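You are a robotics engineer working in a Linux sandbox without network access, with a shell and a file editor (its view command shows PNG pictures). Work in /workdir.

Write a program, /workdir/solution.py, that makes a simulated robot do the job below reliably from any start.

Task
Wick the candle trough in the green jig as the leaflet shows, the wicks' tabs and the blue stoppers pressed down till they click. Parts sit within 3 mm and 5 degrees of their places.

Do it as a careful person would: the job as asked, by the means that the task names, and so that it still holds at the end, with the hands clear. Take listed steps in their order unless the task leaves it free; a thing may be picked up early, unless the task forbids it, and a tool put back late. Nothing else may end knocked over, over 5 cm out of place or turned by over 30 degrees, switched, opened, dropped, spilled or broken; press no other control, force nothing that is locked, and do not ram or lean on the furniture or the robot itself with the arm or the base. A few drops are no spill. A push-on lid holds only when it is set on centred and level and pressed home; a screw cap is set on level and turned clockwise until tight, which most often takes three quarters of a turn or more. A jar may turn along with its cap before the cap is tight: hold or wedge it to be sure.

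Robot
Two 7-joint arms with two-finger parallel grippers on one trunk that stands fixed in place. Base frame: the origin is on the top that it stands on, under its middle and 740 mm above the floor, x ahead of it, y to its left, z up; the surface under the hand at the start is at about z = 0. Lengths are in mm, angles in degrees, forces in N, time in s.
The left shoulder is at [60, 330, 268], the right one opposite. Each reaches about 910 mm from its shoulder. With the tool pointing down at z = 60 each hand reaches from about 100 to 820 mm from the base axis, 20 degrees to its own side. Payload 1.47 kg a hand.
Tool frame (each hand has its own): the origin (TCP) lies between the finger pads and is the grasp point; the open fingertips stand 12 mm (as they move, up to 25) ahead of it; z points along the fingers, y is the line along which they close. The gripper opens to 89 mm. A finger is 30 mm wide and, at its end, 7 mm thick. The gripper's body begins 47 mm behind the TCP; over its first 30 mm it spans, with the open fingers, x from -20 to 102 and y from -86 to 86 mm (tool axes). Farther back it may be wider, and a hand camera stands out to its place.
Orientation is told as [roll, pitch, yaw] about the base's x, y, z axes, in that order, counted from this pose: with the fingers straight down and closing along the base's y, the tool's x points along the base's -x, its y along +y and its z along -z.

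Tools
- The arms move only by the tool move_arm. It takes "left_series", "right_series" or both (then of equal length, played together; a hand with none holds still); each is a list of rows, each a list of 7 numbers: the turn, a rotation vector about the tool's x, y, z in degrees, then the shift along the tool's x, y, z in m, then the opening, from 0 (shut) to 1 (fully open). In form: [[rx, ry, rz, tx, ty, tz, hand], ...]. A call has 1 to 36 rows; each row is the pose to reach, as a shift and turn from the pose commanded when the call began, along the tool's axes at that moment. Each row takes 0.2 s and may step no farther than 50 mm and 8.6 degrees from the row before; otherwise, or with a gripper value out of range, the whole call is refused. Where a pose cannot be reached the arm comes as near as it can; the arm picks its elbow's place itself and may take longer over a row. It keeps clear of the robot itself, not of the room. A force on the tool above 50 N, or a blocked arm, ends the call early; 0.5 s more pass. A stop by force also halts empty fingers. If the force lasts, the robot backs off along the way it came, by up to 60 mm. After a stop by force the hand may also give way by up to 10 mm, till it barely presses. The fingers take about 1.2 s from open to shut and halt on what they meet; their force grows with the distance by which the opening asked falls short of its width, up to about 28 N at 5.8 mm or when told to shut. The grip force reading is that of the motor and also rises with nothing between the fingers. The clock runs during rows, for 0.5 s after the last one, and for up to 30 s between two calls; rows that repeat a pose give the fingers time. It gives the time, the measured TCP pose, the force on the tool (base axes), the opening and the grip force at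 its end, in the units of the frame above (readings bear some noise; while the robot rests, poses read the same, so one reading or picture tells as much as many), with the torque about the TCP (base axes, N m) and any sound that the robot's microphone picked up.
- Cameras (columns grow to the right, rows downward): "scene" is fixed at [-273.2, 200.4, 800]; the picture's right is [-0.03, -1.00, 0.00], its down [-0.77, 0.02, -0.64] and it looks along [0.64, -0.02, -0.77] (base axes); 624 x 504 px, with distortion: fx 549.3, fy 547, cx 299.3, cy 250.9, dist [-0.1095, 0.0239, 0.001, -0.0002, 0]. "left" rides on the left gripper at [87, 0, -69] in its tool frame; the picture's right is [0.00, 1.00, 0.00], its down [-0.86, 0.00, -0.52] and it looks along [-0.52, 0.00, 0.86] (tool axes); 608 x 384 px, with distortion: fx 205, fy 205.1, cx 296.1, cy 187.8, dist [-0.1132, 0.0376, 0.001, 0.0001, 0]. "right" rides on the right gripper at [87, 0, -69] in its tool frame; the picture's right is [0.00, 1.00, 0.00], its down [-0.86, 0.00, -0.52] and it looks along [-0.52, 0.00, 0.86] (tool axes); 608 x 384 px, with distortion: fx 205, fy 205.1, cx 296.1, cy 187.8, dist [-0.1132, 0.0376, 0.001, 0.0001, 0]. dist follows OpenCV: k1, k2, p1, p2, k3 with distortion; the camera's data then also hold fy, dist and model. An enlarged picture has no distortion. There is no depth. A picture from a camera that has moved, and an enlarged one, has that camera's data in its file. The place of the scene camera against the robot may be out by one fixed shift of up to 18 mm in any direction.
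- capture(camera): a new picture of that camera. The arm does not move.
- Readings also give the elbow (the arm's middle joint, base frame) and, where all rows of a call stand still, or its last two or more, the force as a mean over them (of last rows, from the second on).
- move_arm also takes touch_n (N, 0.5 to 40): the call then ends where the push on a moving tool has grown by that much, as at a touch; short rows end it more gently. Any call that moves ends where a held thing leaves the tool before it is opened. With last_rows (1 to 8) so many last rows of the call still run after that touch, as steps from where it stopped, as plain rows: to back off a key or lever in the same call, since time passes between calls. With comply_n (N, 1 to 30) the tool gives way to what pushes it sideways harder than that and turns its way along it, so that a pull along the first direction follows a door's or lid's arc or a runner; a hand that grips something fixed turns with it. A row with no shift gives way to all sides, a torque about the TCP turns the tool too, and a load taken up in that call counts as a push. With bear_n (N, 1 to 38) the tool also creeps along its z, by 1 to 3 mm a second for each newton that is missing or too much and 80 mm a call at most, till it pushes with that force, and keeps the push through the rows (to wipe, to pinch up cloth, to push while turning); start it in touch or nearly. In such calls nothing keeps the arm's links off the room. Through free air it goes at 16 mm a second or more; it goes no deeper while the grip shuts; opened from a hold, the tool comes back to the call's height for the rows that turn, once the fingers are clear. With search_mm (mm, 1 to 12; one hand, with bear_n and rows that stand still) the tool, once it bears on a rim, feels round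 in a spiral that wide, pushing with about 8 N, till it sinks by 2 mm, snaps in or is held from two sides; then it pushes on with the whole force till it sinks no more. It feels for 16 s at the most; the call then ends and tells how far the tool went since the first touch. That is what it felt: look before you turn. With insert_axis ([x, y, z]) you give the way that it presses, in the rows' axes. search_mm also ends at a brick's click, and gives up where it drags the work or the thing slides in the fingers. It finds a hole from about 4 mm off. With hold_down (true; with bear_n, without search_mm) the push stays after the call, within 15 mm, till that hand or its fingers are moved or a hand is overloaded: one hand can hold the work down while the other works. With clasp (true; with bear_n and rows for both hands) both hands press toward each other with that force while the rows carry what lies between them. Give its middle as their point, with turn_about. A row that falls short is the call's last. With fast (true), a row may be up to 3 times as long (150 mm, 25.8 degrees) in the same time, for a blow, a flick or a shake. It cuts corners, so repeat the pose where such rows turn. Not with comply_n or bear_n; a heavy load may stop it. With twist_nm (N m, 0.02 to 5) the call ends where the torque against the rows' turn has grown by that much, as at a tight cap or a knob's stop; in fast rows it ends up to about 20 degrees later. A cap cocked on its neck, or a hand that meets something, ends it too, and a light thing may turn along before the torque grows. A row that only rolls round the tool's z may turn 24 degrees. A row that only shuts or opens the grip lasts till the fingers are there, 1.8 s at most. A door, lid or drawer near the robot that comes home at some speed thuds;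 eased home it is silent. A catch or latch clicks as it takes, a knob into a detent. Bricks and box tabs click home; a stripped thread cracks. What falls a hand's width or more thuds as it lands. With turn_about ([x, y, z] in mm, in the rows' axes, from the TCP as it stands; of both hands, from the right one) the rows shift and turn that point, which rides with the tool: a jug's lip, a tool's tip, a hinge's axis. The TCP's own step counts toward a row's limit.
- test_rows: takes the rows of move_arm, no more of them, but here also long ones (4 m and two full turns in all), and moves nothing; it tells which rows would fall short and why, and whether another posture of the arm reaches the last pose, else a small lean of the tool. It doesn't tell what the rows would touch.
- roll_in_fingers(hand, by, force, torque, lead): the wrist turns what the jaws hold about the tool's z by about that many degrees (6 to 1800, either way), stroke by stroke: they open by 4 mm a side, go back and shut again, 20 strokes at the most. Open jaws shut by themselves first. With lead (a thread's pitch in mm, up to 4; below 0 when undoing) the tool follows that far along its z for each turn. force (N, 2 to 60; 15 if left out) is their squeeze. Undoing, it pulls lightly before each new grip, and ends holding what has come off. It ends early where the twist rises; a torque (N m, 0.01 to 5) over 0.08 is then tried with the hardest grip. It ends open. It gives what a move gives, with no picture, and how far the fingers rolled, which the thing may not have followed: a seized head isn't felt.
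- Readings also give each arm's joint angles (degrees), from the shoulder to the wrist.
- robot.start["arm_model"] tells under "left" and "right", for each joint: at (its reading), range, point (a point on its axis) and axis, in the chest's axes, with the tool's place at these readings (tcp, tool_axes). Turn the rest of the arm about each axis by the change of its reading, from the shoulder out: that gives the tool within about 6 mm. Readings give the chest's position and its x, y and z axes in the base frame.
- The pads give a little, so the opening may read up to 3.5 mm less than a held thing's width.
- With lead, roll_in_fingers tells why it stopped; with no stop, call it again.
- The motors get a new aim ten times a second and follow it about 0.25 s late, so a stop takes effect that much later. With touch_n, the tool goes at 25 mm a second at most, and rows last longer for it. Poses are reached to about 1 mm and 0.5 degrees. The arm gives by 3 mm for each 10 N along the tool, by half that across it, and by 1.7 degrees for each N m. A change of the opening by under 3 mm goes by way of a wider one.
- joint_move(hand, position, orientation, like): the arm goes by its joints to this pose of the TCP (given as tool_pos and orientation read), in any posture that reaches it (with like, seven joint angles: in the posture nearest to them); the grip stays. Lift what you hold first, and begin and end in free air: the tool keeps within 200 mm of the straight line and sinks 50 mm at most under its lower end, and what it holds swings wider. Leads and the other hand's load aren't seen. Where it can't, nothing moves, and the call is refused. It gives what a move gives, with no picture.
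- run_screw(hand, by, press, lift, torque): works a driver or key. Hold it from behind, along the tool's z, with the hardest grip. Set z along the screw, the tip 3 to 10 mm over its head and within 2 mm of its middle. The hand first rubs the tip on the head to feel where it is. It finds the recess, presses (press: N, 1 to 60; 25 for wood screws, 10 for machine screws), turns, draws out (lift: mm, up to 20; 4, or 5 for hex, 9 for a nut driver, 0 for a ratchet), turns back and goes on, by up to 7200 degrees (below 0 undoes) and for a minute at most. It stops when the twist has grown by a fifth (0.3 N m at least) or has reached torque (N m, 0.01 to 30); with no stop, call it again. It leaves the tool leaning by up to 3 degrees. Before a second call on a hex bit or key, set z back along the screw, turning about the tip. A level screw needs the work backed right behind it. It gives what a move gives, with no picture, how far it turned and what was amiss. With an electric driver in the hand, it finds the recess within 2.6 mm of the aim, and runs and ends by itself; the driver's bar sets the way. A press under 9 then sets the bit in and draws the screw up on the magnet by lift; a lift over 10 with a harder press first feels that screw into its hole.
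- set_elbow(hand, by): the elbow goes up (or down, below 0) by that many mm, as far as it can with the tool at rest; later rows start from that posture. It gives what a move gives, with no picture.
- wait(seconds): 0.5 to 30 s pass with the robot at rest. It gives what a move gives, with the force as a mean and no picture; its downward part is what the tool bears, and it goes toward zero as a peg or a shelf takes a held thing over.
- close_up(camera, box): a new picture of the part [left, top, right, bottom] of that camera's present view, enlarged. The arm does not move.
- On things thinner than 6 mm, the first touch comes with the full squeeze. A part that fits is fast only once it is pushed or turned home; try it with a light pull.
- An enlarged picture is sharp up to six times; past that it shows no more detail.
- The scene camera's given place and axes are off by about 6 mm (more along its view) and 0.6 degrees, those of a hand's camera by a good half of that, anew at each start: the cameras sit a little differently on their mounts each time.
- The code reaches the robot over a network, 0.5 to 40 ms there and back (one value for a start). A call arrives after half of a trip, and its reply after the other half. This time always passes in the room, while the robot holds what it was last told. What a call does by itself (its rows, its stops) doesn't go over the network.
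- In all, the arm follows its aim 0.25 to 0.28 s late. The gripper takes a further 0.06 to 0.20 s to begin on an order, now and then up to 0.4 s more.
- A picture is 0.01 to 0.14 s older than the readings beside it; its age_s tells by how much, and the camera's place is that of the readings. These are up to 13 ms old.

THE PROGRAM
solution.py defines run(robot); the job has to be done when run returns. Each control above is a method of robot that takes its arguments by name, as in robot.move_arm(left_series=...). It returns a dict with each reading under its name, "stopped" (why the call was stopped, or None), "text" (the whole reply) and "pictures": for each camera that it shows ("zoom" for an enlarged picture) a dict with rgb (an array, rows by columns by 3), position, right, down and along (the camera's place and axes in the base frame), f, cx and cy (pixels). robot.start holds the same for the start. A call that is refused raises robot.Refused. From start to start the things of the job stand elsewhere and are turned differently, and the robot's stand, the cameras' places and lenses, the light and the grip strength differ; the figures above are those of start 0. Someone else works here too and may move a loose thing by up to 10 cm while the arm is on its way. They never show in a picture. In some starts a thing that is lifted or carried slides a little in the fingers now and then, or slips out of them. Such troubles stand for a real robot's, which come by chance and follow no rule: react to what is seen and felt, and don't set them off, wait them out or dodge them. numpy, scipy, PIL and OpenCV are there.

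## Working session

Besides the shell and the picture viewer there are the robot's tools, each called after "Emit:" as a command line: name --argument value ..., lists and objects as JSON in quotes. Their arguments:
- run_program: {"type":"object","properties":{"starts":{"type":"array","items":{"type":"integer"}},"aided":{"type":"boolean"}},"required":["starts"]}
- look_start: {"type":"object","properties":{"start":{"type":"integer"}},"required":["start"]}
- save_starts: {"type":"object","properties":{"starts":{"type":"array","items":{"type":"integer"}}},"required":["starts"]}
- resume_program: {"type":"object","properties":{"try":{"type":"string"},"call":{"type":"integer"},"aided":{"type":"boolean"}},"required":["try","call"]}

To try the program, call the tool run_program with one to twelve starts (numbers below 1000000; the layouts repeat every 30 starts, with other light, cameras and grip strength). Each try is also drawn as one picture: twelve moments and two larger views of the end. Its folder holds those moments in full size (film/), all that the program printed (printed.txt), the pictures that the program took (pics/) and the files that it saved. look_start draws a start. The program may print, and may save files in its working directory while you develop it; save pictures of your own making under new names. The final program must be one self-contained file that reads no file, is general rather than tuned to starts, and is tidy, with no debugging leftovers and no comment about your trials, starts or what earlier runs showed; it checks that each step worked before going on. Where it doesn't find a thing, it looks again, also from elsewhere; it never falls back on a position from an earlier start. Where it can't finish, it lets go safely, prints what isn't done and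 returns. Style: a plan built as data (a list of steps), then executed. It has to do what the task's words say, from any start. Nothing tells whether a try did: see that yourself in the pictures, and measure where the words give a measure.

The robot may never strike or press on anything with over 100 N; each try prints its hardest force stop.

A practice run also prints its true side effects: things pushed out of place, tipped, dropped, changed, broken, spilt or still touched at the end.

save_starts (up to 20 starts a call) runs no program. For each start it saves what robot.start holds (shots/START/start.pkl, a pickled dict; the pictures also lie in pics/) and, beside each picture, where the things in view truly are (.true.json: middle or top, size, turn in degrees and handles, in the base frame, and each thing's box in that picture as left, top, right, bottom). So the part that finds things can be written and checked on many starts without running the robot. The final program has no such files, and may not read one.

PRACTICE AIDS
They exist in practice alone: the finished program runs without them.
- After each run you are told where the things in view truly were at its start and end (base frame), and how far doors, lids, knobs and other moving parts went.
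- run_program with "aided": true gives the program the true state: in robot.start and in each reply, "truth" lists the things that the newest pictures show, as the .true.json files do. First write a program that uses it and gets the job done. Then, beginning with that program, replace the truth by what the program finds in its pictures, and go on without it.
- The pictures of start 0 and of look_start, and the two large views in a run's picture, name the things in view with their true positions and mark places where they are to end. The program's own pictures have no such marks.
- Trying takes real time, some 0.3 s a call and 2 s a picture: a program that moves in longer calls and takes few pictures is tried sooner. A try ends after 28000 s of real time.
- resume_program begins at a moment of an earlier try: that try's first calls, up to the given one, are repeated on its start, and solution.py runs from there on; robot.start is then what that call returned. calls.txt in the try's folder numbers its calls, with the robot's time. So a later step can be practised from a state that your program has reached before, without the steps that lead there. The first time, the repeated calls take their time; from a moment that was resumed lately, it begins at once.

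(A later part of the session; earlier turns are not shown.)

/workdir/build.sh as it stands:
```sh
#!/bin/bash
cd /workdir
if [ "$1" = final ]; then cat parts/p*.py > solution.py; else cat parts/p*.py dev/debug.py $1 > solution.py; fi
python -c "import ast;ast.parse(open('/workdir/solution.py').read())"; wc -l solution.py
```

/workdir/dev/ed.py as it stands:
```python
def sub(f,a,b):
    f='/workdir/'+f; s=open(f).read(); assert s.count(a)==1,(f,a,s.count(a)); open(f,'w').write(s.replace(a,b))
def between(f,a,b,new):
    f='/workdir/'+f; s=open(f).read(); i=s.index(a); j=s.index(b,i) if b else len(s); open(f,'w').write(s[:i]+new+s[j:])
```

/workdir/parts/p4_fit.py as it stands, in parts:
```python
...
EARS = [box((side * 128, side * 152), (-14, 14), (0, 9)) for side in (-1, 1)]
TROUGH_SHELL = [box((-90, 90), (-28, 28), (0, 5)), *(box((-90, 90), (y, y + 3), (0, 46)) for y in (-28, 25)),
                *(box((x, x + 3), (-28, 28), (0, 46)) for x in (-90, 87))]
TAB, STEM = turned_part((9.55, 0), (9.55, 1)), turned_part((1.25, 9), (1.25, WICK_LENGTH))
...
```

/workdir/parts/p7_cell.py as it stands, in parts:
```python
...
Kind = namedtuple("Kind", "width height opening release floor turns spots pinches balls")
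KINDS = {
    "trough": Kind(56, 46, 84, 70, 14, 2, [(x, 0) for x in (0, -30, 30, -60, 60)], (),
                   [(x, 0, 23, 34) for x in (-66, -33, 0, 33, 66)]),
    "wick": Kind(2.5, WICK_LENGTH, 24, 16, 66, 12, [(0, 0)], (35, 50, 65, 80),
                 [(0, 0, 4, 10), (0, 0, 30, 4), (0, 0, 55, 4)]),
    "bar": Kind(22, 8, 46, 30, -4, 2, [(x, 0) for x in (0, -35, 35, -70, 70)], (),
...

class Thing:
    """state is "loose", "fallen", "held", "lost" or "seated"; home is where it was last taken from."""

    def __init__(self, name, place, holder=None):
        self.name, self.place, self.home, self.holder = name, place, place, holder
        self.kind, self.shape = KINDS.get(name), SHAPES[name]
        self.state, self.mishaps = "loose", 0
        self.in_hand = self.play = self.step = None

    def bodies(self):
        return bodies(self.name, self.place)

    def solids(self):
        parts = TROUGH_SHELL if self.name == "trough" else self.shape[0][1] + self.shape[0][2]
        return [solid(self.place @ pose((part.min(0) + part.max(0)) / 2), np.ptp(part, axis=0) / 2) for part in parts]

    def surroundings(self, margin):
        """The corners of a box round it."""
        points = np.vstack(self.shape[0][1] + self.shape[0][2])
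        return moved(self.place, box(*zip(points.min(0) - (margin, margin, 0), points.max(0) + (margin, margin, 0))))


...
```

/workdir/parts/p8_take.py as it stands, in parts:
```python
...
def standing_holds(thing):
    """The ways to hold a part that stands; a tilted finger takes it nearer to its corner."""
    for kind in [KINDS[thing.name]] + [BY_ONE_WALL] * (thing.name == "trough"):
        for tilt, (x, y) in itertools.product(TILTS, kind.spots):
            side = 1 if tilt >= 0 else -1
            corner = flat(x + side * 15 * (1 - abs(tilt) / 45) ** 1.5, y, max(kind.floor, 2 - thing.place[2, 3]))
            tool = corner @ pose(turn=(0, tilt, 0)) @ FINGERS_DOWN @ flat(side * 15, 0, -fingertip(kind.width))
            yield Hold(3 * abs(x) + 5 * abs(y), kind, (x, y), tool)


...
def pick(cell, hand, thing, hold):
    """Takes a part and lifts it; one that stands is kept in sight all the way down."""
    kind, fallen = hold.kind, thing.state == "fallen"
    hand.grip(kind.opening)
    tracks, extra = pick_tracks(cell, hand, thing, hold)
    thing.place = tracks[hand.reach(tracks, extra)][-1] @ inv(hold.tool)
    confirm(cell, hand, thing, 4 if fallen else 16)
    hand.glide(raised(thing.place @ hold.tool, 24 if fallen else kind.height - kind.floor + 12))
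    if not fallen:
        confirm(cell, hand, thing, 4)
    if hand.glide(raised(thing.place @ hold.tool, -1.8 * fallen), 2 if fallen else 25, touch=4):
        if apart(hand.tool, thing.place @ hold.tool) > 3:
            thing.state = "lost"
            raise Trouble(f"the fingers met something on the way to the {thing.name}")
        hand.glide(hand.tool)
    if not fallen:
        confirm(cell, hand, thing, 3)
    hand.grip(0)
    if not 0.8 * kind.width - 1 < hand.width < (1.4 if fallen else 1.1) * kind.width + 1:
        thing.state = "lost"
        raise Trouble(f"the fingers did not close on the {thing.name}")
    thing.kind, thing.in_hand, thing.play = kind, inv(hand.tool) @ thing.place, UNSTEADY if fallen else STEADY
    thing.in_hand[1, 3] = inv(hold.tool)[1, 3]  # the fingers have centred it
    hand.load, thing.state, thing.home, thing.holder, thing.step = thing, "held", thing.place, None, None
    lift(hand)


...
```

View /workdir/runs/038_start99/film.png

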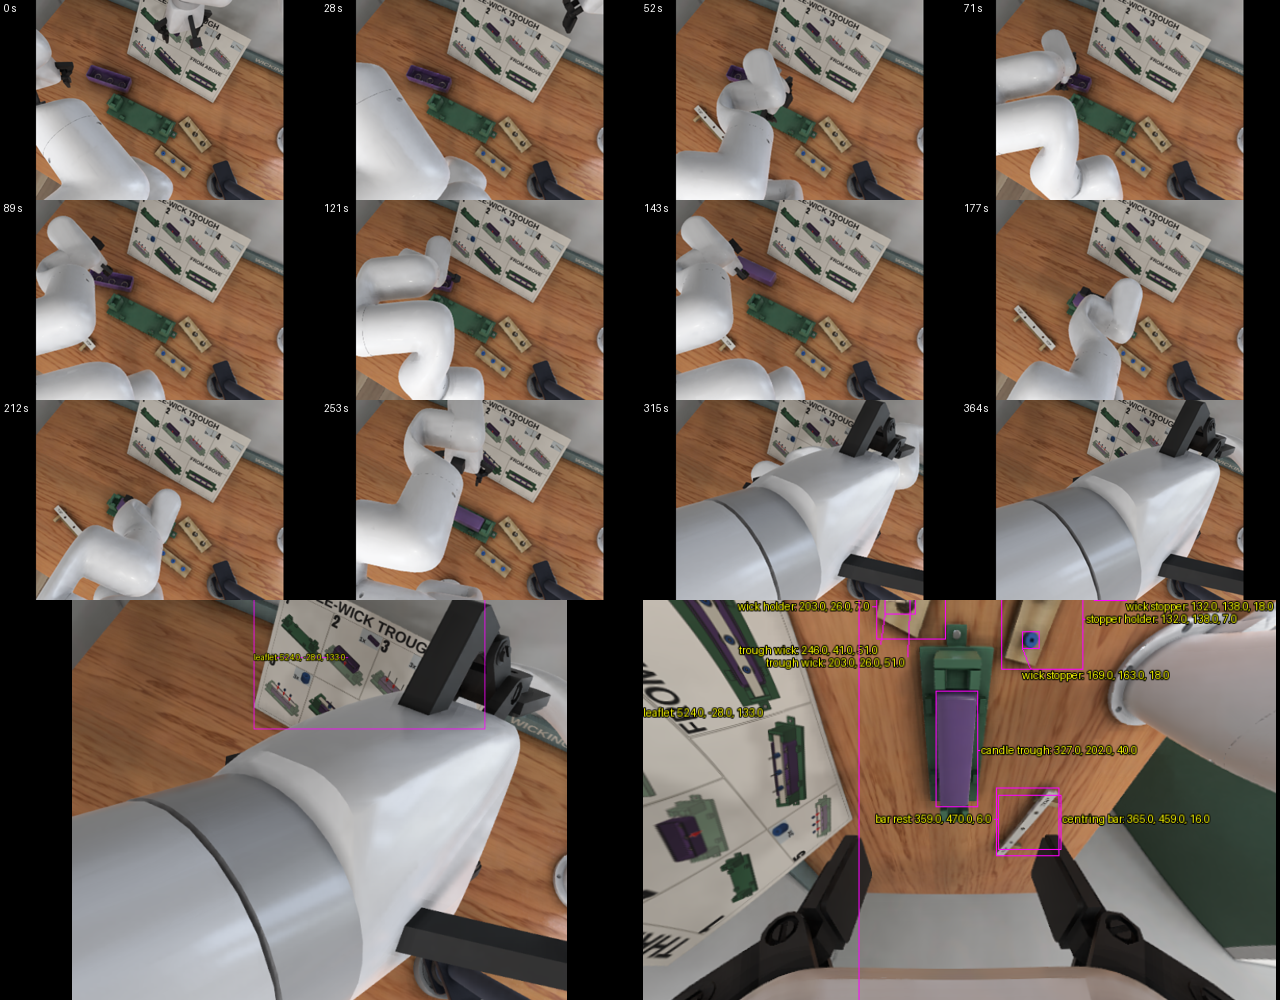

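```bash
cd /workdir && for r in 93 98 95 96; do echo == $r; grep -E "fit[0-9]+ trough|##|STOP" runs/038_start$r/log.txt | grep -v slid | head -24 | cut -c1-130; done; python - <<'EOF'
import cv2,numpy as np
ims=[cv2.imread('/workdir/runs/038_start94/f%03d_0.jpg'%n) for n in (4,5,6,7,11,13)]
cv2.imwrite('/workdir/v/a.png',np.vstack([np.hstack([cv2.resize(i,(608,384)) for i in ims[k:k+2]]) for k in (0,2,4)]))
EOF
grep -h "left the fingers" runs/0[23]*/log.txt | sed 's/.*## //' | sort | uniq -c; grep -l "trough left the" runs/0[23]*/log.txt
```

```text
== 93
   0 ## mode 0.0 PLAN[:]=[PLAN[0],PLAN[1],PLAN[4]] _sh=st
  57 ## STEP trough loose ('left', np.float64(0.0), np.float64(0.0), np.float64(-10.0), np.float64(6.0)) lean 0
 104   fit003 trough q1.00 [-4.12 -0.89  0.  ] y-111.6 l0.0 d [-4.12 -0.89  0.  ] 
 108   fit004 trough q0.97 [1.01 0.34 0.  ] y-111.5 l0.0 d [1.01 0.34 0.  ] 
 110   fit005 trough q0.93 [-0.52 -0.41  0.  ] y-111.6 l0.0 d [-0.52 -0.41  0.  ] 
 116   fit006 trough q0.94 [ -0.2   25.86 -26.61] y-180.0 l0.3 d [ 0.13 -0.64 -0.12] 
 124   fit007 trough q0.94 [ -0.45  25.91 -26.57] y180.0 l0.2 d [-0.11 -0.04 -0.05] 
 139 63 move_ l t101 [346.9, 184.9, 56.6] [   0    0 -135] F [-0.1, 1.2, -2.4] w 3.8 n19 touch 8 STOP stopped in row 17 (left hand
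 153   fit008 trough q0.91 [327.49 201.63  13.09] y-134.9 l1.5 d [ 0.16 -1.09  1.09] 
 153 ## STEP wick loose ('left', np.float64(0.0), np.float64(0.0), np.float64(-10.0), np.float64(11.0)) lean 0
 197 ## STEP bar loose ('left', np.float64(0.0), np.float64(0.0), np.float64(-10.0), np.float64(3.0)) lean 0
 243 131 move_ l t194 [327.8, 202.6, 79.1] [   0    0 -135] F [-1.1, 0.3, 0.1] w 21.9 n18 touch 8 STOP stopped in row 17 (left han
 262   fit019 trough q0.97 [328.69 202.56   8.28] y-135.1 l1.7 d [ 1.36 -0.16 -3.72] 
 263 ## The trough is wicked.
 263 ## real time 263
== 98
   0 ## mode 0.0 PLAN[:]=[PLAN[0],PLAN[1],PLAN[4]] _sh=st
  59 ## STEP trough loose ('left', np.float64(0.0), np.float64(0.0), np.float64(-10.0), np.float64(6.0)) lean 0
 101   fit003 trough q0.97 [-2.41 -4.97  0.  ] y-110.8 l0.0 d [-2.41 -4.97  0.  ] 
 105   fit004 trough q0.97 [-0.1  -0.06  0.  ] y-110.8 l0.0 d [-0.1  -0.06  0.  ] 
 108   fit005 trough q0.88 [-0.12  0.22  0.  ] y-110.9 l0.0 d [-0.12  0.22  0.  ] 
 115   fit006 trough q0.95 [ -0.41  25.77 -27.32] y179.9 l0.4 d [-0.32 -0.59 -0.22] 
 121   fit007 trough q0.96 [ -0.72  24.89 -27.64] y-179.8 l0.8 d [-0.41 -0.97 -0.41] 
 145 74 move_ l t104 [345.5, 184.7, 60.6] [   0    0 -135] F [0.5, -0.4, -2.5] w 3.7 n19 touch 8 STOP stopped in row 14 (left hand
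 159   fit008 trough q0.95 [327.67 203.06  12.88] y-134.6 l1.1 d [0.26 0.4  0.88] 
 159 ## STEP wick loose ('left', np.float64(0.0), np.float64(0.0), np.float64(-10.0), np.float64(11.0)) lean 0
 174 ## the wick left the fingers; trying again
 194 ## look_round h113 [118.97 -55.82   0.  ] 110 4
 214 ## look_round h126 [ 71.94 -79.41  10.  ] 65.0 4
 218 ## stray wick True fallen [ 73.51 -78.45  11.85] lean 102 truth [73.0, -78.0, 10.0]
 218 ## STEP wick loose ('right', np.float64(0.0), np.float64(0.0), np.float64(-10.0), np.float64(11.0)) lean 0
 287 ## STEP bar loose ('left', np.float64(0.0), np.float64(0.0), np.float64(-10.0), np.float64(3.0)) lean 0
 342 225 move_ l t303 [327.9, 203.5, 79.2] [ 0  0 45] F [-0.9, 0.4, 0.5] w 21.9 n19 touch 8 STOP stopped in row 17 (left hand): th
 360   fit026 trough q0.99 [327.82 204.27  13.87] y-134.6 l0.2 d [0.41 1.6  1.87] 
 360 ## The trough is wicked.
 360 ## real time 360
== 95
   0 ## mode 1.4551915228366852e-11 PLAN[:]=[PLAN[0],PLAN[1],PLAN[4]] _sh=st
  68 ## STEP trough loose ('left', np.float64(0.0), np.float64(0.0), np.float64(-10.0), np.float64(6.0)) lean 0
 109   fit003 trough q0.77 [-1.06  1.83  0.  ] y-150.2 l0.0 d [-1.06  1.83  0.  ] 
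 113   fit004 trough q0.67 [2.67 1.4  0.  ] y-150.4 l0.0 d [2.67 1.4  0.  ] 
 116   fit005 trough q0.51 [-2.04 -0.69  0.  ] y-150.4 l0.0 d [-2.04 -0.69  0.  ] 
 122   fit006 trough q0.55 [-60.96  25.89 -27.01] y-179.9 l0.2 d [ 1.14 -0.7   0.16] 
 123   fit007 trough q0.52 [-62.63  28.05 -29.55] y179.5 l0.7 d [-0.53  1.45 -2.39] 
 128   fit008 trough q0.59 [-62.82  27.54 -30.28] y-180.0 l0.2 d [-0.66 -0.66  0.1 ] 
 129   fit009 trough q0.61 [-61.74  27.2  -29.8 ] y-179.9 l1.1 d [ 0.42 -1.    0.58] 
 141 64 move_ l t92 [389.5, 226.4, 98.1] [   0    0 -135] F [-0.9, -1.2, -1.8] w 4.1 n24 touch 8 STOP stopped in row 13 (left hand
 146   fit010 trough q0.61 [-62.31  27.03 -28.59] y-179.8 l0.2 d [-0.01 -0.17  0.02] 
 148   fit011 trough q0.62 [-62.7   26.94 -27.62] y-179.8 l0.8 d [-0.4  -0.26  0.99] 
 158 75 move_ l t107 [388.6, 226.4, 97.4] [  -1    0 -135] F [-1.6, -1.1, -1.2] w 4.1 n24 touch 8 STOP stopped in row 12 (left han
 163   fit012 trough q0.61 [-62.22  26.89 -28.43] y-179.7 l0.3 d [ 0.13 -0.1  -0.1 ] 
 164   fit013 trough q0.60 [-62.02  26.82 -29.38] y-179.7 l0.7 d [ 0.33 -0.17 -1.04] 
 175 88 move_ l t123 [392.2, 228.4, 101.6] [  -1    0 -135] F [0.4, 0.5, -2.4] w 4.1 n24 touch 8 STOP stopped in row 11 (left hand
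 180   fit014 trough q0.62 [-62.28  26.91 -28.81] y-179.7 l0.2 d [-0.   -0.06 -0.11] 
 180   fit015 trough q0.66 [-62.04  26.79 -29.14] y-179.7 l0.6 d [ 0.23 -0.18 -0.45] 
 193 101 move_ l t140 [389.0, 226.3, 81.1] [  -1   -1 -135] F [-3.0, -1.4, -1.5] w 4.1 n24 touch 8 STOP stopped in row 20 (left ha
 201   fit016 trough q0.62 [-62.47  26.93 -28.27] y-179.7 l0.2 d [-0.08  0.03  0.02] 
 201   fit017 trough q0.66 [-62.44  26.89 -28.04] y-179.7 l0.3 d [-0.04 -0.    0.25] 
 214 114 move_ l t157 [389.1, 228.0, 99.1] [  -1   -1 -135] F [0.1, -1.4, -2.0] w 4.1 n24 touch 8 STOP stopped in row 12 (left han
 219   fit018 trough q0.60 [-62.36  26.86 -28.09] y-179.7 l0.2 d [ 0.07 -0.03 -0.05] 
 220   fit019 trough q0.61 [-62.31  26.87 -28.4 ] y-179.7 l0.2 d [ 0.12 -0.02 -0.36] 
== 96
   0 ## mode 0.0 PLAN[:]=[PLAN[0],PLAN[1],PLAN[4]] _sh=st
  60 ## STEP trough loose ('left', np.float64(0.0), np.float64(0.0), np.float64(-10.0), np.float64(4.0)) lean 0
 104   fit003 trough q0.70 [4.7  2.35 0.  ] y-115.0 l0.0 d [4.7  2.35 0.  ] 
 108   fit004 trough q0.76 [-0.97 -1.84  0.  ] y-115.1 l0.0 d [-0.97 -1.84  0.  ] 
 111   fit005 trough q0.70 [0.8  1.59 0.  ] y-115.0 l0.0 d [0.8  1.59 0.  ] 
 117   fit006 trough q0.57 [-57.42  -2.3  -17.29] y-179.8 l0.3 d [ 1.45 -2.33 -0.1 ] 
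 117   fit007 trough q0.86 [-59.8    0.44 -23.59] y179.9 l0.5 d [-0.94  0.41 -6.39] 
 123   fit008 trough q0.71 [-60.49  -1.5  -23.16] y-179.4 l0.2 d [-0.44 -2.02 -0.21] 
 123   fit009 trough q0.73 [-61.01  -1.55 -23.38] y-179.1 l0.5 d [-0.96 -2.07 -0.42] 
 134 63 move_ l t97 [371.2, 246.1, 92.8] [   0    0 -136] F [0.0, 1.0, -2.7] w 56.1 n24 touch 8 STOP stopped in row 13 (left hand)
 138   fit010 trough q0.77 [-60.82  -1.76 -24.02] y-179.0 l0.1 d [-0.02 -0.08 -0.12] 
 150 76 move_ l t113 [370.3, 245.7, 92.7] [   0    0 -136] F [-0.4, 0.0, -2.2] w 56.1 n24 touch 8 STOP stopped in row 14 (left han
 154   fit011 trough q0.76 [-60.87  -1.77 -24.12] y-179.0 l0.2 d [-0.04 -0.02 -0.1 ] 
 162 87 move_ l t126 [372.2, 247.8, 103.7] [   0    0 -136] F [0.3, 0.3, -2.3] w 56.1 n24 touch 8 STOP stopped in row 7 (left hand
 166   fit012 trough q0.79 [-60.8   -1.78 -24.23] y-179.0 l0.3 d [ 0.07 -0.01 -0.11] 
 173 92 move_ l t136 [371.3, 245.5, 92.5] [   0    0 -136] F [0.0, 0.4, -2.8] w 56.1 n24 touch 8 STOP stopped in row 13 (left hand
 176   fit013 trough q0.78 [-60.91  -1.75 -24.23] y-179.0 l0.2 d [-0.07 -0.02 -0.11] 
 189 105 move_ l t151 [370.1, 247.7, 103.7] [   0    0 -136] F [-0.4, 0.4, -2.2] w 56.1 n24 touch 8 STOP stopped in row 8 (left ha
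 194   fit014 trough q0.84 [-60.96  -1.73 -24.34] y-179.0 l0.3 d [-0.05  0.03 -0.11] 
 206 118 move_ l t167 [371.6, 244.9, 92.5] [   0    0 -136] F [1.0, -0.1, -3.9] w 56.1 n24 touch 8 STOP stopped in row 13 (left ha
 207 ## the trough does not go in; trying again
 219 125 move_ l t183 [614.4, 394.0, 35.4] [   0   -1 -116] F [-0.7, -0.5, -2.7] w 56.1 n24 touch 3 STOP stopped in row 17 (left h
 222 ## STEP trough loose ('left', np.float64(3.0), np.float64(0.0), np.float64(-10.0), np.float64(5.0)) lean 0
 229   fit015 trough q1.00 [2.51 5.74 0.  ] y-116.0 l0.0 d [2.51 5.74 0.  ] 
      1 TROUBLE trough 0 the trough left the fingers
      1 TROUBLE wick 0 the wick left the fingers
      6 the bar left the fingers; trying again
      1 the stopper left the fingers; trying again
      1 the trough left the fingers; trying again
     21 the wick left the fingers; trying again
runs/028_start5/log.txt
runs/029_start11/log.txt
```

View /workdir/v/a.png

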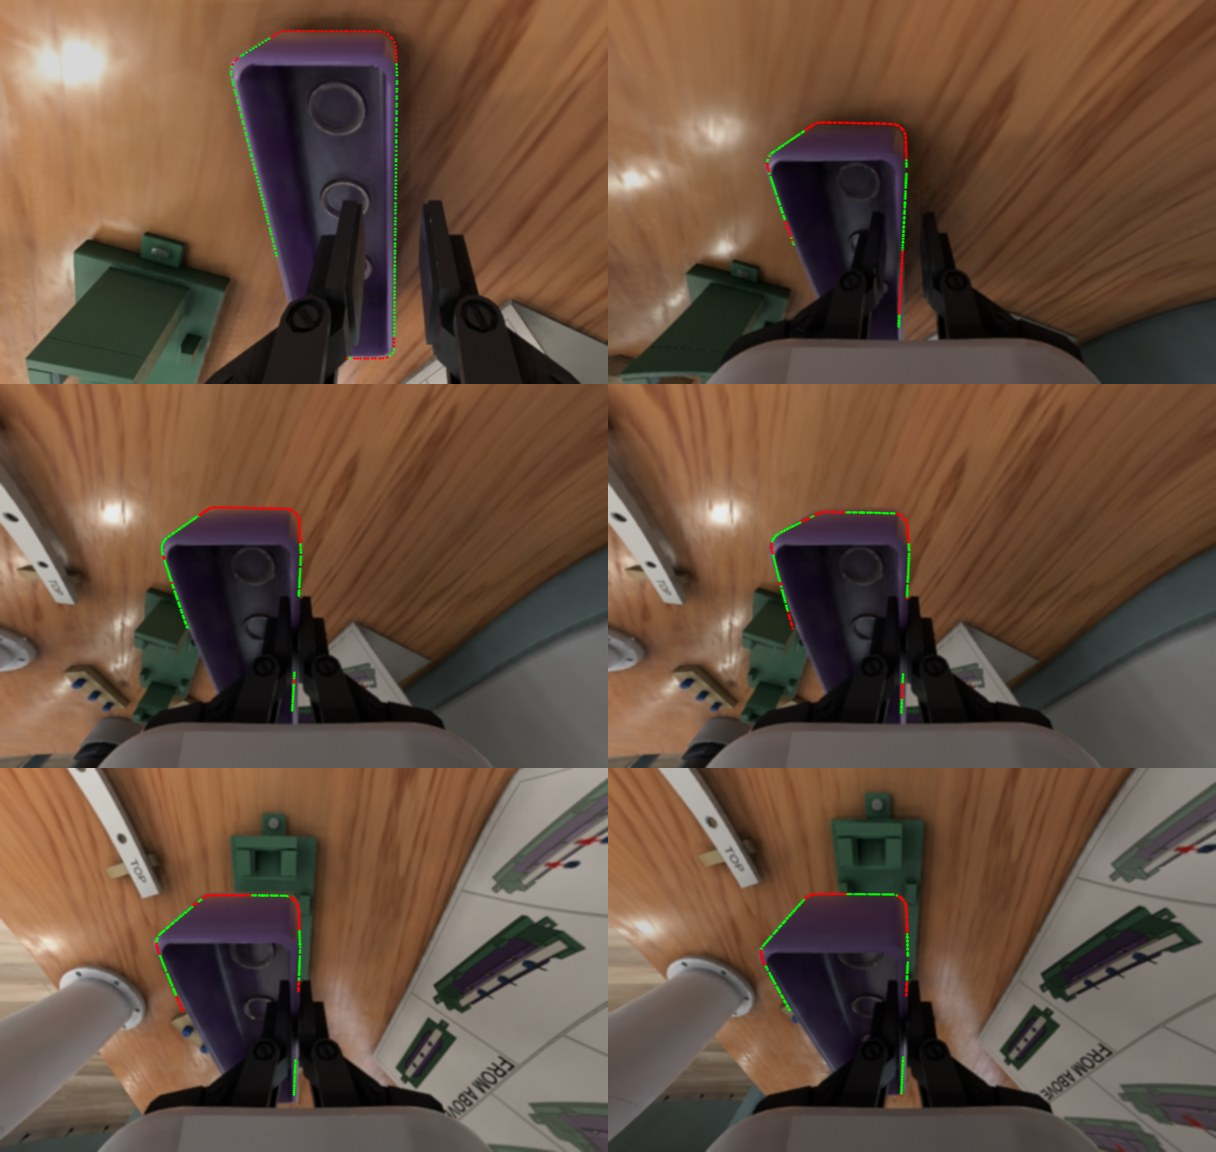

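```bash
cd /workdir && cat > /tmp/e.py <<'EOF'
exec(open('/workdir/dev/ed.py').read())
sub('parts/p7_cell.py','''Kind(56, 46, 84, 70, 14, 2, [(x, 0) for x in (0, -30, 30, -60, 60)], (),
                   [(x''','''Kind(56, 46, 84, 70, 14, 2, [(0, 0)], (), [(x''')
between('parts/p7_cell.py','BY_ONE_WALL','class Thing','''BY_ONE_WALL = KINDS["trough"]._replace(width=4, opening=22, release=16, floor=20, spots=[(0, -26), (0, 26)])


''')
sub('parts/p4_fit.py','(y, y + 3), (0, 46)) for y in (-28, 25)','(y, y + 4), (0, 46)) for y in (-28, 24)')
sub('parts/p4_fit.py','(x, x + 3), (-28, 28), (0, 46)) for x in (-90, 87)','(x, x + 4), (-28, 28), (0, 46)) for x in (-90, 86)')
sub('parts/p8_take.py','if not 0.8 * kind.width - 1 < hand.width','if not max(0.8 * kind.width - 1, kind.width - 5) < hand.width')
EOF
python /tmp/e.py; grep -n -A1 "if not max" parts/p8_take.py; export OMP_NUM_THREADS=1 OPENBLAS_NUM_THREADS=1; (timeout 500 python dev/t_moved.py 1 30 trough > /tmp/m1.txt 2>&1 &) ; timeout 500 python dev/t_moved.py 3 30 trough > /tmp/m2.txt 2>&1; sleep 10; cat /tmp/m1.txt /tmp/m2.txt; grep -E "STEP bar|fit[0-9]+ bar" runs/038_start103/log.txt | sed 's/np.float64//g' | tail -22 | cut -c1-110
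```

```text
135:    if not max(0.8 * kind.width - 1, kind.width - 5) < hand.width < (1.4 if fallen else 1.1) * kind.width + 1:
136-        thing.state = "lost"
Counter() Counter({'trough': 570})
13 trough [105.08  23.92   0.  ] yaw 121.86 lean 0.00 leaflet 95 stand 24 wall 268 others 25 0.7s
Counter({'trough': 1}) Counter({'trough': 570})
 412   fit033 bar q0.96 [0.08 0.14 0.  ] y-13.9 l3.7 d [0.08 0.14 0.  ] 
 417   fit034 bar q0.98 [35.13  0.13 -0.57] y-179.7 l3.5 d [-0.02  0.13 -0.1 ] 
 439   fit035 bar q0.99 [   7.37 -106.59    8.92] y166.7 l3.8 d [3.37 1.41 2.92] 
 440 ## STEP bar loose ('left', (-3.0), (0.0), (-10.0), (3.0)) lean 0
 455   fit036 bar q1.00 [-0.62  0.37  0.  ] y166.6 l3.8 d [-0.62  0.37  0.  ] 
 459   fit037 bar q1.00 [-0.13 -0.2   0.  ] y166.6 l3.8 d [-0.13 -0.2   0.  ] 
 461   fit038 bar q0.96 [-0.66  0.11  0.  ] y166.6 l3.8 d [-0.66  0.11  0.  ] 
 467   fit039 bar q0.79 [-31.14  -0.22  -4.93] y179.8 l3.7 d [ 0.79 -0.22 -0.1 ] 
 500   fit040 bar q1.00 [  -5.08 -118.44    3.71] y21.7 l1.5 d [ 2.92  5.56 -2.29] 
 501 ## STEP bar loose ('right', (5.0), (0.0), (-9.0), (3.0)) lean 0
 528   fit041 bar q1.00 [-0.15 -0.56  0.  ] y-158.4 l1.5 d [-0.15 -0.56  0.  ] 
 531   fit042 bar q1.00 [ 0.01 -0.03  0.  ] y-158.4 l1.5 d [ 0.01 -0.03  0.  ] 
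 534   fit043 bar q1.00 [0.07 0.   0.  ] y-158.4 l1.5 d [0.07 0.   0.  ] 
 562   fit044 bar q0.98 [  -5.59 -125.3     4.43] y13.3 l1.6 d [ 2.41 -1.3  -1.57] 
 562 ## STEP bar loose ('right', (0.0), (0.0), (-10.0), (3.0)) lean 0
 574   fit045 bar q1.00 [0.05 0.77 0.  ] y13.3 l1.6 d [0.05 0.77 0.  ] 
 580   fit046 bar q1.00 [0.02 0.05 0.  ] y13.3 l1.6 d [0.02 0.05 0.  ] 
 582   fit047 bar q0.99 [0.34 0.08 0.  ] y13.3 l1.6 d [0.34 0.08 0.  ] 
 588   fit048 bar q0.97 [-34.59  -0.26  -7.07] y-179.8 l1.6 d [ 0.69 -0.26 -0.04] 
 594   fit049 bar q0.98 [-34.83  -0.34  -6.21] y-179.8 l0.1 d [-0.07 -0.06 -0.05] 
 630   fit050 bar q0.97 [ 292.46 -167.88   59.01] y-44.7 l0.2 d [ 0.34 -0.47  1.01] 
 636   fit052 bar q0.97 [ 292.57 -167.85   58.26] y-44.7 l0.3 d [ 0.45 -0.44  0.26] 
```

```bash
cd /workdir && awk 'length>120' parts/*.py; ./build.sh
```

```text
1782 solution.py
```

Emit:
run_program --starts '[210,213,215,216,219,221,223,224,225,226,228,229]' --aided true

```text
start 210: the program ran to its end; ended at 548 s after 400 calls; force stops 0; side effects: none; picture: runs/039_start210/film.png
truly, at the start (base frame, mm): candle trough middle [565.0, 360.0, 23.0], turned -95.0 degrees; centring bar middle [376.0, 417.0, 16.0], turned -140.0 degrees; trough wick middle [160.0, 1.0, 51.0], turned -109.0 degrees; wick stopper middle [147.0, 175.0, 18.0], turned -130.0 degrees; trough wick middle [146.0, -41.0, 51.0], turned -109.0 degrees; wick stopper middle [117.0, 142.0, 18.0], turned -130.0 degrees; trough wick middle [131.0, -84.0, 51.0], turned -109.0 degrees; wick stopper middle [87.0, 109.0, 18.0], turned -130.0 degrees; leaflet middle [429.0, -7.0, 133.0], turned -138.0 degrees; bar rest middle [368.0, 427.0, 6.0], turned -140.0 degrees; wick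 holder middle [146.0, -41.0, 7.0], turned -109.0 degrees
truly, at the end (base frame, mm): candle trough middle [327.0, 203.0, 35.0], turned -135.0 degrees; centring bar middle [327.0, 203.0, 62.0], turned -135.0 degrees; trough wick middle [288.0, 164.0, 62.0], turned -75.0 degrees; wick stopper middle [289.0, 164.0, 70.0], turned -104.0 degrees; trough wick middle [327.0, 203.0, 62.0], turned -75.0 degrees; wick stopper middle [327.0, 203.0, 70.0], turned -90.0 degrees; trough wick middle [366.0, 242.0, 62.0], turned -45.0 degrees; wick stopper middle [366.0, 242.0, 70.0], turned -57.0 degrees; leaflet middle [429.0, -7.0, 133.0], turned -138.0 degrees; stopper holder middle [116.0, 143.0, 7.0], turned -133.0 degrees; bar rest middle [368.0, 427.0, 6.0], turned -140.0 degrees; wick holder middle [145.0, -39.0, 7.0], turned -109.0 degrees
The trough is wicked.
real time 499

start 213: the program ran to its end; ended at 517 s after 389 calls; force stops 0; side effects: none; picture: runs/039_start213/film.png
truly, at the start (base frame, mm): candle trough middle [620.0, 303.0, 23.0], turned -112.0 degrees; centring bar middle [472.0, 490.0, 16.0], turned -144.0 degrees; trough wick middle [184.0, 15.0, 51.0], turned -136.0 degrees; wick stopper middle [163.0, 131.0, 18.0], turned -155.0 degrees; trough wick middle [152.0, -17.0, 51.0], turned -136.0 degrees; wick stopper middle [121.0, 113.0, 18.0], turned -155.0 degrees; trough wick middle [120.0, -48.0, 51.0], turned -136.0 degrees; wick stopper middle [80.0, 96.0, 18.0], turned -155.0 degrees; leaflet middle [459.0, -23.0, 133.0], turned -122.0 degrees; bar rest middle [464.0, 500.0, 6.0], turned -144.0 degrees; wick holder middle [152.0, -17.0, 7.0], turned -136.0 degrees
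truly, at the end (base frame, mm): candle trough middle [327.0, 203.0, 35.0], turned -135.0 degrees; centring bar middle [327.0, 203.0, 62.0], turned -135.0 degrees; trough wick middle [288.0, 165.0, 62.0], turned -105.0 degrees; wick stopper middle [288.0, 165.0, 70.0], turned -150.0 degrees; trough wick middle [327.0, 203.0, 62.0], turned -105.0 degrees; wick stopper middle [327.0, 203.0, 70.0], turned -136.0 degrees; trough wick middle [366.0, 242.0, 62.0], turned -75.0 degrees; wick stopper middle [366.0, 242.0, 70.0], turned -110.0 degrees; leaflet middle [459.0, -23.0, 133.0], turned -122.0 degrees; stopper holder middle [122.0, 113.0, 7.0], turned -157.0 degrees; wick holder middle [152.0, -16.0, 7.0], turned -136.0 degrees; bar rest middle [464.0, 500.0, 6.0], turned -144.0 degrees
The trough is wicked.
real time 464

start 215: the program ran to its end; ended at 507 s after 375 calls; force stops 0; side effects: none; picture: runs/039_start215/film.png
truly, at the start (base frame, mm): candle trough middle [606.0, 388.0, 23.0], turned -150.0 degrees; centring bar middle [354.0, 448.0, 16.0], turned -136.0 degrees; trough wick middle [255.0, 25.0, 51.0], turned -124.0 degrees; wick stopper middle [148.0, 216.0, 18.0], turned -112.0 degrees; trough wick middle [231.0, -12.0, 51.0], turned -124.0 degrees; wick stopper middle [130.0, 175.0, 18.0], turned -112.0 degrees; trough wick middle [206.0, -50.0, 51.0], turned -124.0 degrees; wick stopper middle [112.0, 134.0, 18.0], turned -112.0 degrees; leaflet middle [610.0, 29.0, 133.0], turned -132.0 degrees; bar rest middle [345.0, 458.0, 6.0], turned -136.0 degrees; wick holder middle [231.0, -12.0, 7.0], turned -124.0 degrees; stopper holder middle [130.0, 175.0, 7.0], turned -114.0 degrees
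truly, at the end (base frame, mm): candle trough middle [327.0, 203.0, 35.0], turned -135.0 degrees; centring bar middle [327.0, 203.0, 62.0], turned -135.0 degrees; trough wick middle [288.0, 164.0, 62.0], turned -105.0 degrees; wick stopper middle [288.0, 165.0, 70.0], turned -135.0 degrees; trough wick middle [327.0, 203.0, 62.0], turned -75.0 degrees; wick stopper middle [327.0, 203.0, 70.0], turned -133.0 degrees; trough wick middle [366.0, 242.0, 62.0], turned -75.0 degrees; wick stopper middle [366.0, 242.0, 70.0], turned -79.0 degrees; stopper holder middle [130.0, 175.0, 7.0], turned -114.0 degrees; wick holder middle [231.0, -12.0, 7.0], turned -124.0 degrees; leaflet middle [610.0, 29.0, 133.0], turned -132.0 degrees; bar rest middle [345.0, 458.0, 6.0], turned -136.0 degrees
The trough is wicked.
real time 456

start 216: the program ran to its end; ended at 545 s after 399 calls; force stops 0; side effects: none; picture: runs/039_start216/film.png
truly, at the start (base frame, mm): candle trough middle [590.0, 341.0, 23.0], turned -115.0 degrees; centring bar middle [378.0, 487.0, 16.0], turned -103.0 degrees; trough wick middle [214.0, 41.0, 51.0], turned -114.0 degrees; wick stopper middle [151.0, 177.0, 18.0], turned -164.0 degrees; trough wick middle [195.0, -1.0, 51.0], turned -114.0 degrees; wick stopper middle [107.0, 166.0, 18.0], turned -164.0 degrees; trough wick middle [177.0, -42.0, 51.0], turned -114.0 degrees; wick stopper middle [64.0, 155.0, 18.0], turned -164.0 degrees; leaflet middle [488.0, -34.0, 133.0], turned -146.0 degrees; wick holder middle [195.0, -1.0, 7.0], turned -114.0 degrees; bar rest middle [365.0, 490.0, 6.0], turned -103.0 degrees; stopper holder middle [107.0, 166.0, 7.0], turned -166.0 degrees
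truly, at the end (base frame, mm): candle trough middle [327.0, 203.0, 35.0], turned -135.0 degrees; centring bar middle [327.0, 203.0, 62.0], turned -135.0 degrees; trough wick middle [366.0, 241.0, 62.0], turned -75.0 degrees; wick stopper middle [366.0, 242.0, 70.0], turned 141.0 degrees; trough wick middle [327.0, 203.0, 62.0], turned -75.0 degrees; wick stopper middle [327.0, 203.0, 70.0], turned 140.0 degrees; trough wick middle [288.0, 164.0, 62.0], turned -75.0 degrees; wick stopper middle [288.0, 164.0, 70.0], turned -179.0 degrees; stopper holder middle [108.0, 166.0, 7.0], turned -166.0 degrees; leaflet middle [488.0, -34.0, 133.0], turned -146.0 degrees; wick holder middle [195.0, 0.0, 7.0], turned -114.0 degrees; bar rest middle [365.0, 490.0, 6.0], turned -103.0 degrees
the trough is not where it was; trying again
The trough is wicked.
real time 502

start 219: the program ran to its end; ended at 565 s after 405 calls; force stops 0; side effects: none; picture: runs/039_start219/film.png
truly, at the start (base frame, mm): candle trough middle [518.0, 281.0, 23.0], turned -128.0 degrees; centring bar middle [365.0, 459.0, 16.0], turned -152.0 degrees; trough wick middle [246.0, 41.0, 51.0], turned -161.0 degrees; wick stopper middle [169.0, 163.0, 18.0], turned -144.0 degrees; trough wick middle [203.0, 26.0, 51.0], turned -161.0 degrees; wick stopper middle [132.0, 138.0, 18.0], turned -144.0 degrees; trough wick middle [161.0, 11.0, 51.0], turned -161.0 degrees; wick stopper middle [94.0, 113.0, 18.0], turned -144.0 degrees; leaflet middle [524.0, -28.0, 133.0], turned -140.0 degrees; bar rest middle [359.0, 470.0, 6.0], turned -152.0 degrees; wick holder middle [203.0, 26.0, 7.0], turned -161.0 degrees
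truly, at the end (base frame, mm): candle trough middle [327.0, 202.0, 35.0], turned -135.0 degrees; centring bar middle [327.0, 202.0, 62.0], turned -135.0 degrees; trough wick middle [288.0, 163.0, 62.0], turned -135.0 degrees; wick stopper middle [288.0, 163.0, 70.0], turned -112.0 degrees; trough wick middle [327.0, 202.0, 62.0], turned -135.0 degrees; wick stopper middle [327.0, 202.0, 70.0], turned -87.0 degrees; trough wick middle [366.0, 241.0, 62.0], turned -105.0 degrees; wick stopper middle [366.0, 241.0, 70.0], turned -65.0 degrees; leaflet middle [524.0, -28.0, 133.0], turned -140.0 degrees; stopper holder middle [132.0, 138.0, 7.0], turned -146.0 degrees; wick holder middle [202.0, 27.0, 7.0], turned -161.0 degrees; bar rest middle [359.0, 470.0, 6.0], turned -152.0 degrees
the bar left the fingers; trying again
the bar left the fingers; trying again
The trough is wicked.
real time 514

start 221: the program ran to its end; ended at 479 s after 357 calls; force stops 0; side effects: none; picture: runs/039_start221/film.png
truly, at the start (base frame, mm): candle trough middle [537.0, 310.0, 23.0], turned -146.0 degrees; centring bar middle [353.0, 418.0, 16.0], turned -142.0 degrees; trough wick middle [237.0, -48.0, 51.0], turned -131.0 degrees; wick stopper middle [169.0, 131.0, 18.0], turned -99.0 degrees; trough wick middle [207.0, -81.0, 51.0], turned -131.0 degrees; wick stopper middle [160.0, 87.0, 18.0], turned -99.0 degrees; trough wick middle [177.0, -115.0, 51.0], turned -131.0 degrees; wick stopper middle [151.0, 43.0, 18.0], turned -99.0 degrees; leaflet middle [593.0, 56.0, 133.0], turned -137.0 degrees; bar rest middle [344.0, 428.0, 6.0], turned -142.0 degrees; wick holder middle [207.0, -81.0, 7.0], turned -131.0 degrees; stopper holder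 middle [160.0, 87.0, 7.0], turned -102.0 degrees
truly, at the end (base frame, mm): candle trough middle [327.0, 203.0, 35.0], turned -135.0 degrees; centring bar middle [327.0, 203.0, 62.0], turned -135.0 degrees; trough wick middle [288.0, 164.0, 62.0], turned -105.0 degrees; wick stopper middle [288.0, 164.0, 70.0], turned -56.0 degrees; trough wick middle [327.0, 203.0, 62.0], turned -75.0 degrees; wick stopper middle [327.0, 203.0, 70.0], turned -70.0 degrees; trough wick middle [366.0, 242.0, 62.0], turned -75.0 degrees; wick stopper middle [366.0, 242.0, 70.0], turned -87.0 degrees; stopper holder middle [159.0, 88.0, 7.0], turned -102.0 degrees; bar rest middle [344.0, 428.0, 6.0], turned -142.0 degrees; leaflet middle [593.0, 56.0, 133.0], turned -137.0 degrees; wick holder middle [207.0, -80.0, 7.0], turned -131.0 degrees
The trough is wicked.
real time 464

start 223: the program ran to its end; ended at 488 s after 358 calls; force stops 0; side effects: none; picture: runs/039_start223/film.png
truly, at the start (base frame, mm): centring bar middle [10.0, -139.0, 16.0], turned -41.0 degrees; trough wick middle [518.0, -329.0, 51.0], turned -53.0 degrees; wick stopper middle [415.0, -383.0, 18.0], turned -53.0 degrees; trough wick middle [544.0, -365.0, 51.0], turned -53.0 degrees; wick stopper middle [440.0, -420.0, 18.0], turned -53.0 degrees; trough wick middle [571.0, -401.0, 51.0], turned -53.0 degrees; wick stopper middle [466.0, -457.0, 18.0], turned -53.0 degrees; leaflet middle [489.0, -36.0, 133.0], turned -32.0 degrees; stopper holder middle [440.0, -420.0, 7.0], turned -55.0 degrees; wick holder middle [544.0, -365.0, 7.0], turned -53.0 degrees
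truly, at the end (base frame, mm): candle trough middle [292.0, -168.0, 35.0], turned 135.0 degrees; centring bar middle [292.0, -168.0, 62.0], turned -45.0 degrees; trough wick middle [253.0, -130.0, 62.0], turned -15.0 degrees; wick stopper middle [253.0, -129.0, 70.0], turned 17.0 degrees; trough wick middle [292.0, -168.0, 62.0], turned -15.0 degrees; wick stopper middle [292.0, -168.0, 70.0], turned 5.0 degrees; trough wick middle [331.0, -207.0, 62.0], turned -15.0 degrees; wick stopper middle [331.0, -207.0, 70.0], turned -20.0 degrees; leaflet middle [489.0, -36.0, 133.0], turned -32.0 degrees; stopper holder middle [440.0, -420.0, 7.0], turned -55.0 degrees; bar rest middle [2.0, -149.0, 6.0], turned -41.0 degrees; wick holder middle [543.0, -365.0, 7.0], turned -53.0 degrees
The trough is wicked.
real time 445

start 224: the program ran to its end; ended at 580 s after 409 calls; force stops 0; side effects: none; picture: runs/039_start224/film.png
truly, at the start (base frame, mm): candle trough middle [609.0, 293.0, 23.0], turned -84.0 degrees; centring bar middle [443.0, 513.0, 16.0], turned -139.0 degrees; trough wick middle [237.0, 38.0, 51.0], turned -148.0 degrees; wick stopper middle [127.0, 136.0, 18.0], turned -139.0 degrees; trough wick middle [199.0, 14.0, 51.0], turned -148.0 degrees; wick stopper middle [92.0, 107.0, 18.0], turned -139.0 degrees; trough wick middle [161.0, -10.0, 51.0], turned -148.0 degrees; wick stopper middle [57.0, 79.0, 18.0], turned -139.0 degrees; leaflet middle [426.0, -3.0, 133.0], turned -131.0 degrees; wick holder middle [199.0, 14.0, 7.0], turned -148.0 degrees; bar rest middle [434.0, 523.0, 6.0], turned -139.0 degrees
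truly, at the end (base frame, mm): candle trough middle [328.0, 204.0, 35.0], turned -135.0 degrees; centring bar middle [328.0, 203.0, 62.0], turned -135.0 degrees; trough wick middle [289.0, 165.0, 62.0], turned -135.0 degrees; wick stopper middle [289.0, 164.0, 70.0], turned -129.0 degrees; trough wick middle [328.0, 204.0, 62.0], turned -105.0 degrees; wick stopper middle [328.0, 203.0, 70.0], turned -161.0 degrees; trough wick middle [367.0, 243.0, 62.0], turned -105.0 degrees; wick stopper middle [367.0, 242.0, 70.0], turned 148.0 degrees; leaflet middle [426.0, -3.0, 133.0], turned -131.0 degrees; wick holder middle [199.0, 15.0, 7.0], turned -149.0 degrees; stopper holder middle [92.0, 108.0, 7.0], turned -140.0 degrees; bar rest middle [434.0, 523.0, 6.0], turned -139.0 degrees
the stopper left the fingers; trying again
The trough is wicked.
real time 535

start 225: the program ran to its end; ended at 658 s after 457 calls; force stops 0; side effects: none; picture: runs/039_start225/film.png
truly, at the start (base frame, mm): candle trough middle [539.0, 342.0, 23.0], turned -128.0 degrees; centring bar middle [464.0, 491.0, 16.0], turned -120.0 degrees; trough wick middle [341.0, 36.0, 51.0], turned -142.0 degrees; wick stopper middle [186.0, 199.0, 18.0], turned -143.0 degrees; trough wick middle [306.0, 9.0, 51.0], turned -142.0 degrees; wick stopper middle [148.0, 173.0, 18.0], turned -143.0 degrees; trough wick middle [270.0, -19.0, 51.0], turned -142.0 degrees; wick stopper middle [111.0, 148.0, 18.0], turned -143.0 degrees; leaflet middle [551.0, -20.0, 133.0], turned -129.0 degrees; wick holder middle [306.0, 9.0, 7.0], turned -142.0 degrees; bar rest middle [452.0, 498.0, 6.0], turned -120.0 degrees; stopper holder middle [148.0, 173.0, 7.0], turned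 -145.0 degrees
truly, at the end (base frame, mm): candle trough middle [328.0, 203.0, 35.0], turned -135.0 degrees; centring bar middle [328.0, 203.0, 62.0], turned -135.0 degrees; trough wick middle [367.0, 242.0, 62.0], turned -135.0 degrees; wick stopper middle [367.0, 242.0, 70.0], turned -131.0 degrees; trough wick middle [328.0, 203.0, 62.0], turned -127.0 degrees; wick stopper middle [328.0, 203.0, 70.0], turned -126.0 degrees; trough wick middle [289.0, 164.0, 62.0], turned -105.0 degrees; wick stopper middle [289.0, 164.0, 70.0], turned -129.0 degrees; stopper holder middle [148.0, 173.0, 7.0], turned -145.0 degrees; wick holder middle [304.0, 8.0, 7.0], turned -142.0 degrees; leaflet middle [551.0, -20.0, 133.0], turned -129.0 degrees; bar rest middle [452.0, 498.0, 6.0], turned -120.0 degrees
the trough is not where it was; trying again
the wick left the fingers; trying again
The trough is wicked.
real time 591

start 226: the program ran to its end; ended at 604 s after 446 calls; force stops 0; side effects: none; picture: runs/039_start226/film.png
truly, at the start (base frame, mm): candle trough middle [460.0, 275.0, 23.0], turned -140.0 degrees; centring bar middle [389.0, 429.0, 16.0], turned -140.0 degrees; trough wick middle [136.0, -97.0, 51.0], turned -143.0 degrees; wick stopper middle [-5.0, 112.0, 18.0], turned -136.0 degrees; trough wick middle [100.0, -124.0, 51.0], turned -143.0 degrees; wick stopper middle [-38.0, 82.0, 18.0], turned -136.0 degrees; trough wick middle [64.0, -151.0, 51.0], turned -143.0 degrees; wick stopper middle [-72.0, 52.0, 18.0], turned -136.0 degrees; leaflet middle [469.0, -37.0, 133.0], turned -146.0 degrees; bar rest middle [381.0, 439.0, 6.0], turned -140.0 degrees
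truly, at the end (base frame, mm): candle trough middle [256.0, 133.0, 35.0], turned -135.0 degrees; centring bar middle [256.0, 132.0, 62.0], turned -135.0 degrees; trough wick middle [218.0, 94.0, 62.0], turned -135.0 degrees; wick stopper middle [217.0, 94.0, 70.0], turned -90.0 degrees; trough wick middle [256.0, 133.0, 62.0], turned -105.0 degrees; wick stopper middle [256.0, 132.0, 70.0], turned -37.0 degrees; trough wick middle [295.0, 172.0, 62.0], turned -75.0 degrees; wick stopper middle [295.0, 171.0, 70.0], turned -27.0 degrees; leaflet middle [469.0, -37.0, 133.0], turned -146.0 degrees; stopper holder middle [-38.0, 82.0, 7.0], turned -138.0 degrees; wick holder middle [100.0, -124.0, 7.0], turned -143.0 degrees; bar rest middle [381.0, 439.0, 6.0], turned -140.0 degrees
the trough does not sit right; trying again
The trough is wicked.
real time 543

start 228: the program ran to its end; ended at 496 s after 343 calls; force stops 0; side effects: none; picture: runs/039_start228/film.png
truly, at the start (base frame, mm): candle trough middle [256.0, 507.0, 23.0], turned -77.0 degrees; centring bar middle [83.0, 509.0, 16.0], turned -63.0 degrees; trough wick middle [214.0, -97.0, 51.0], turned -84.0 degrees; wick stopper middle [114.0, 38.0, 18.0], turned -88.0 degrees; trough wick middle [219.0, -141.0, 51.0], turned -84.0 degrees; wick stopper middle [114.0, -7.0, 18.0], turned -88.0 degrees; trough wick middle [223.0, -186.0, 51.0], turned -84.0 degrees; wick stopper middle [113.0, -52.0, 18.0], turned -88.0 degrees; leaflet middle [466.0, 100.0, 133.0], turned -73.0 degrees; wick holder middle [219.0, -141.0, 7.0], turned -84.0 degrees; stopper holder middle [114.0, -7.0, 7.0], turned -91.0 degrees
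truly, at the end (base frame, mm): candle trough middle [188.0, 175.0, 35.0], turned 90.0 degrees; centring bar middle [188.0, 175.0, 62.0], turned 90.0 degrees; trough wick middle [188.0, 120.0, 62.0], turned -90.0 degrees; wick stopper middle [188.0, 120.0, 70.0], turned -86.0 degrees; trough wick middle [188.0, 175.0, 62.0], turned -60.0 degrees; wick stopper middle [188.0, 175.0, 70.0], turned -111.0 degrees; trough wick middle [188.0, 230.0, 62.0], turned 180.0 degrees; wick stopper middle [188.0, 230.0, 70.0], turned -82.0 degrees; stopper holder middle [114.0, -7.0, 7.0], turned -91.0 degrees; leaflet middle [466.0, 100.0, 133.0], turned -73.0 degrees; wick holder middle [219.0, -141.0, 7.0], turned -84.0 degrees; bar rest middle [71.0, 503.0, 6.0], turned -63.0 degrees
The trough is wicked.
real time 463

start 229: the program ran to its end; ended at 491 s after 369 calls; force stops 0; side effects: none; picture: runs/039_start229/film.png
truly, at the start (base frame, mm): candle trough middle [552.0, 368.0, 23.0], turned -121.0 degrees; centring bar middle [447.0, 527.0, 16.0], turned -117.0 degrees; trough wick middle [249.0, 24.0, 51.0], turned -147.0 degrees; trough wick middle [211.0, -1.0, 51.0], turned -147.0 degrees; wick stopper middle [84.0, 105.0, 18.0], turned -115.0 degrees; trough wick middle [173.0, -26.0, 51.0], turned -147.0 degrees; wick stopper middle [63.0, 65.0, 18.0], turned -115.0 degrees; leaflet middle [532.0, 36.0, 133.0], turned -121.0 degrees; bar rest middle [435.0, 533.0, 6.0], turned -117.0 degrees; wick holder middle [211.0, -1.0, 7.0], turned -147.0 degrees
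truly, at the end (base frame, mm): candle trough middle [327.0, 203.0, 35.0], turned -135.0 degrees; centring bar middle [327.0, 203.0, 62.0], turned -135.0 degrees; trough wick middle [288.0, 164.0, 62.0], turned -135.0 degrees; wick stopper middle [288.0, 165.0, 70.0], turned -70.0 degrees; trough wick middle [327.0, 203.0, 62.0], turned -105.0 degrees; wick stopper middle [327.0, 203.0, 70.0], turned -101.0 degrees; trough wick middle [366.0, 242.0, 62.0], turned -105.0 degrees; wick stopper middle [366.0, 242.0, 70.0], turned -90.0 degrees; leaflet middle [532.0, 36.0, 133.0], turned -121.0 degrees; wick holder middle [210.0, 1.0, 7.0], turned -147.0 degrees; stopper holder middle [85.0, 105.0, 7.0], turned -118.0 degrees; bar rest middle [435.0, 533.0, 6.0], turned -117.0 degrees
The trough is wicked.
real time 451
```

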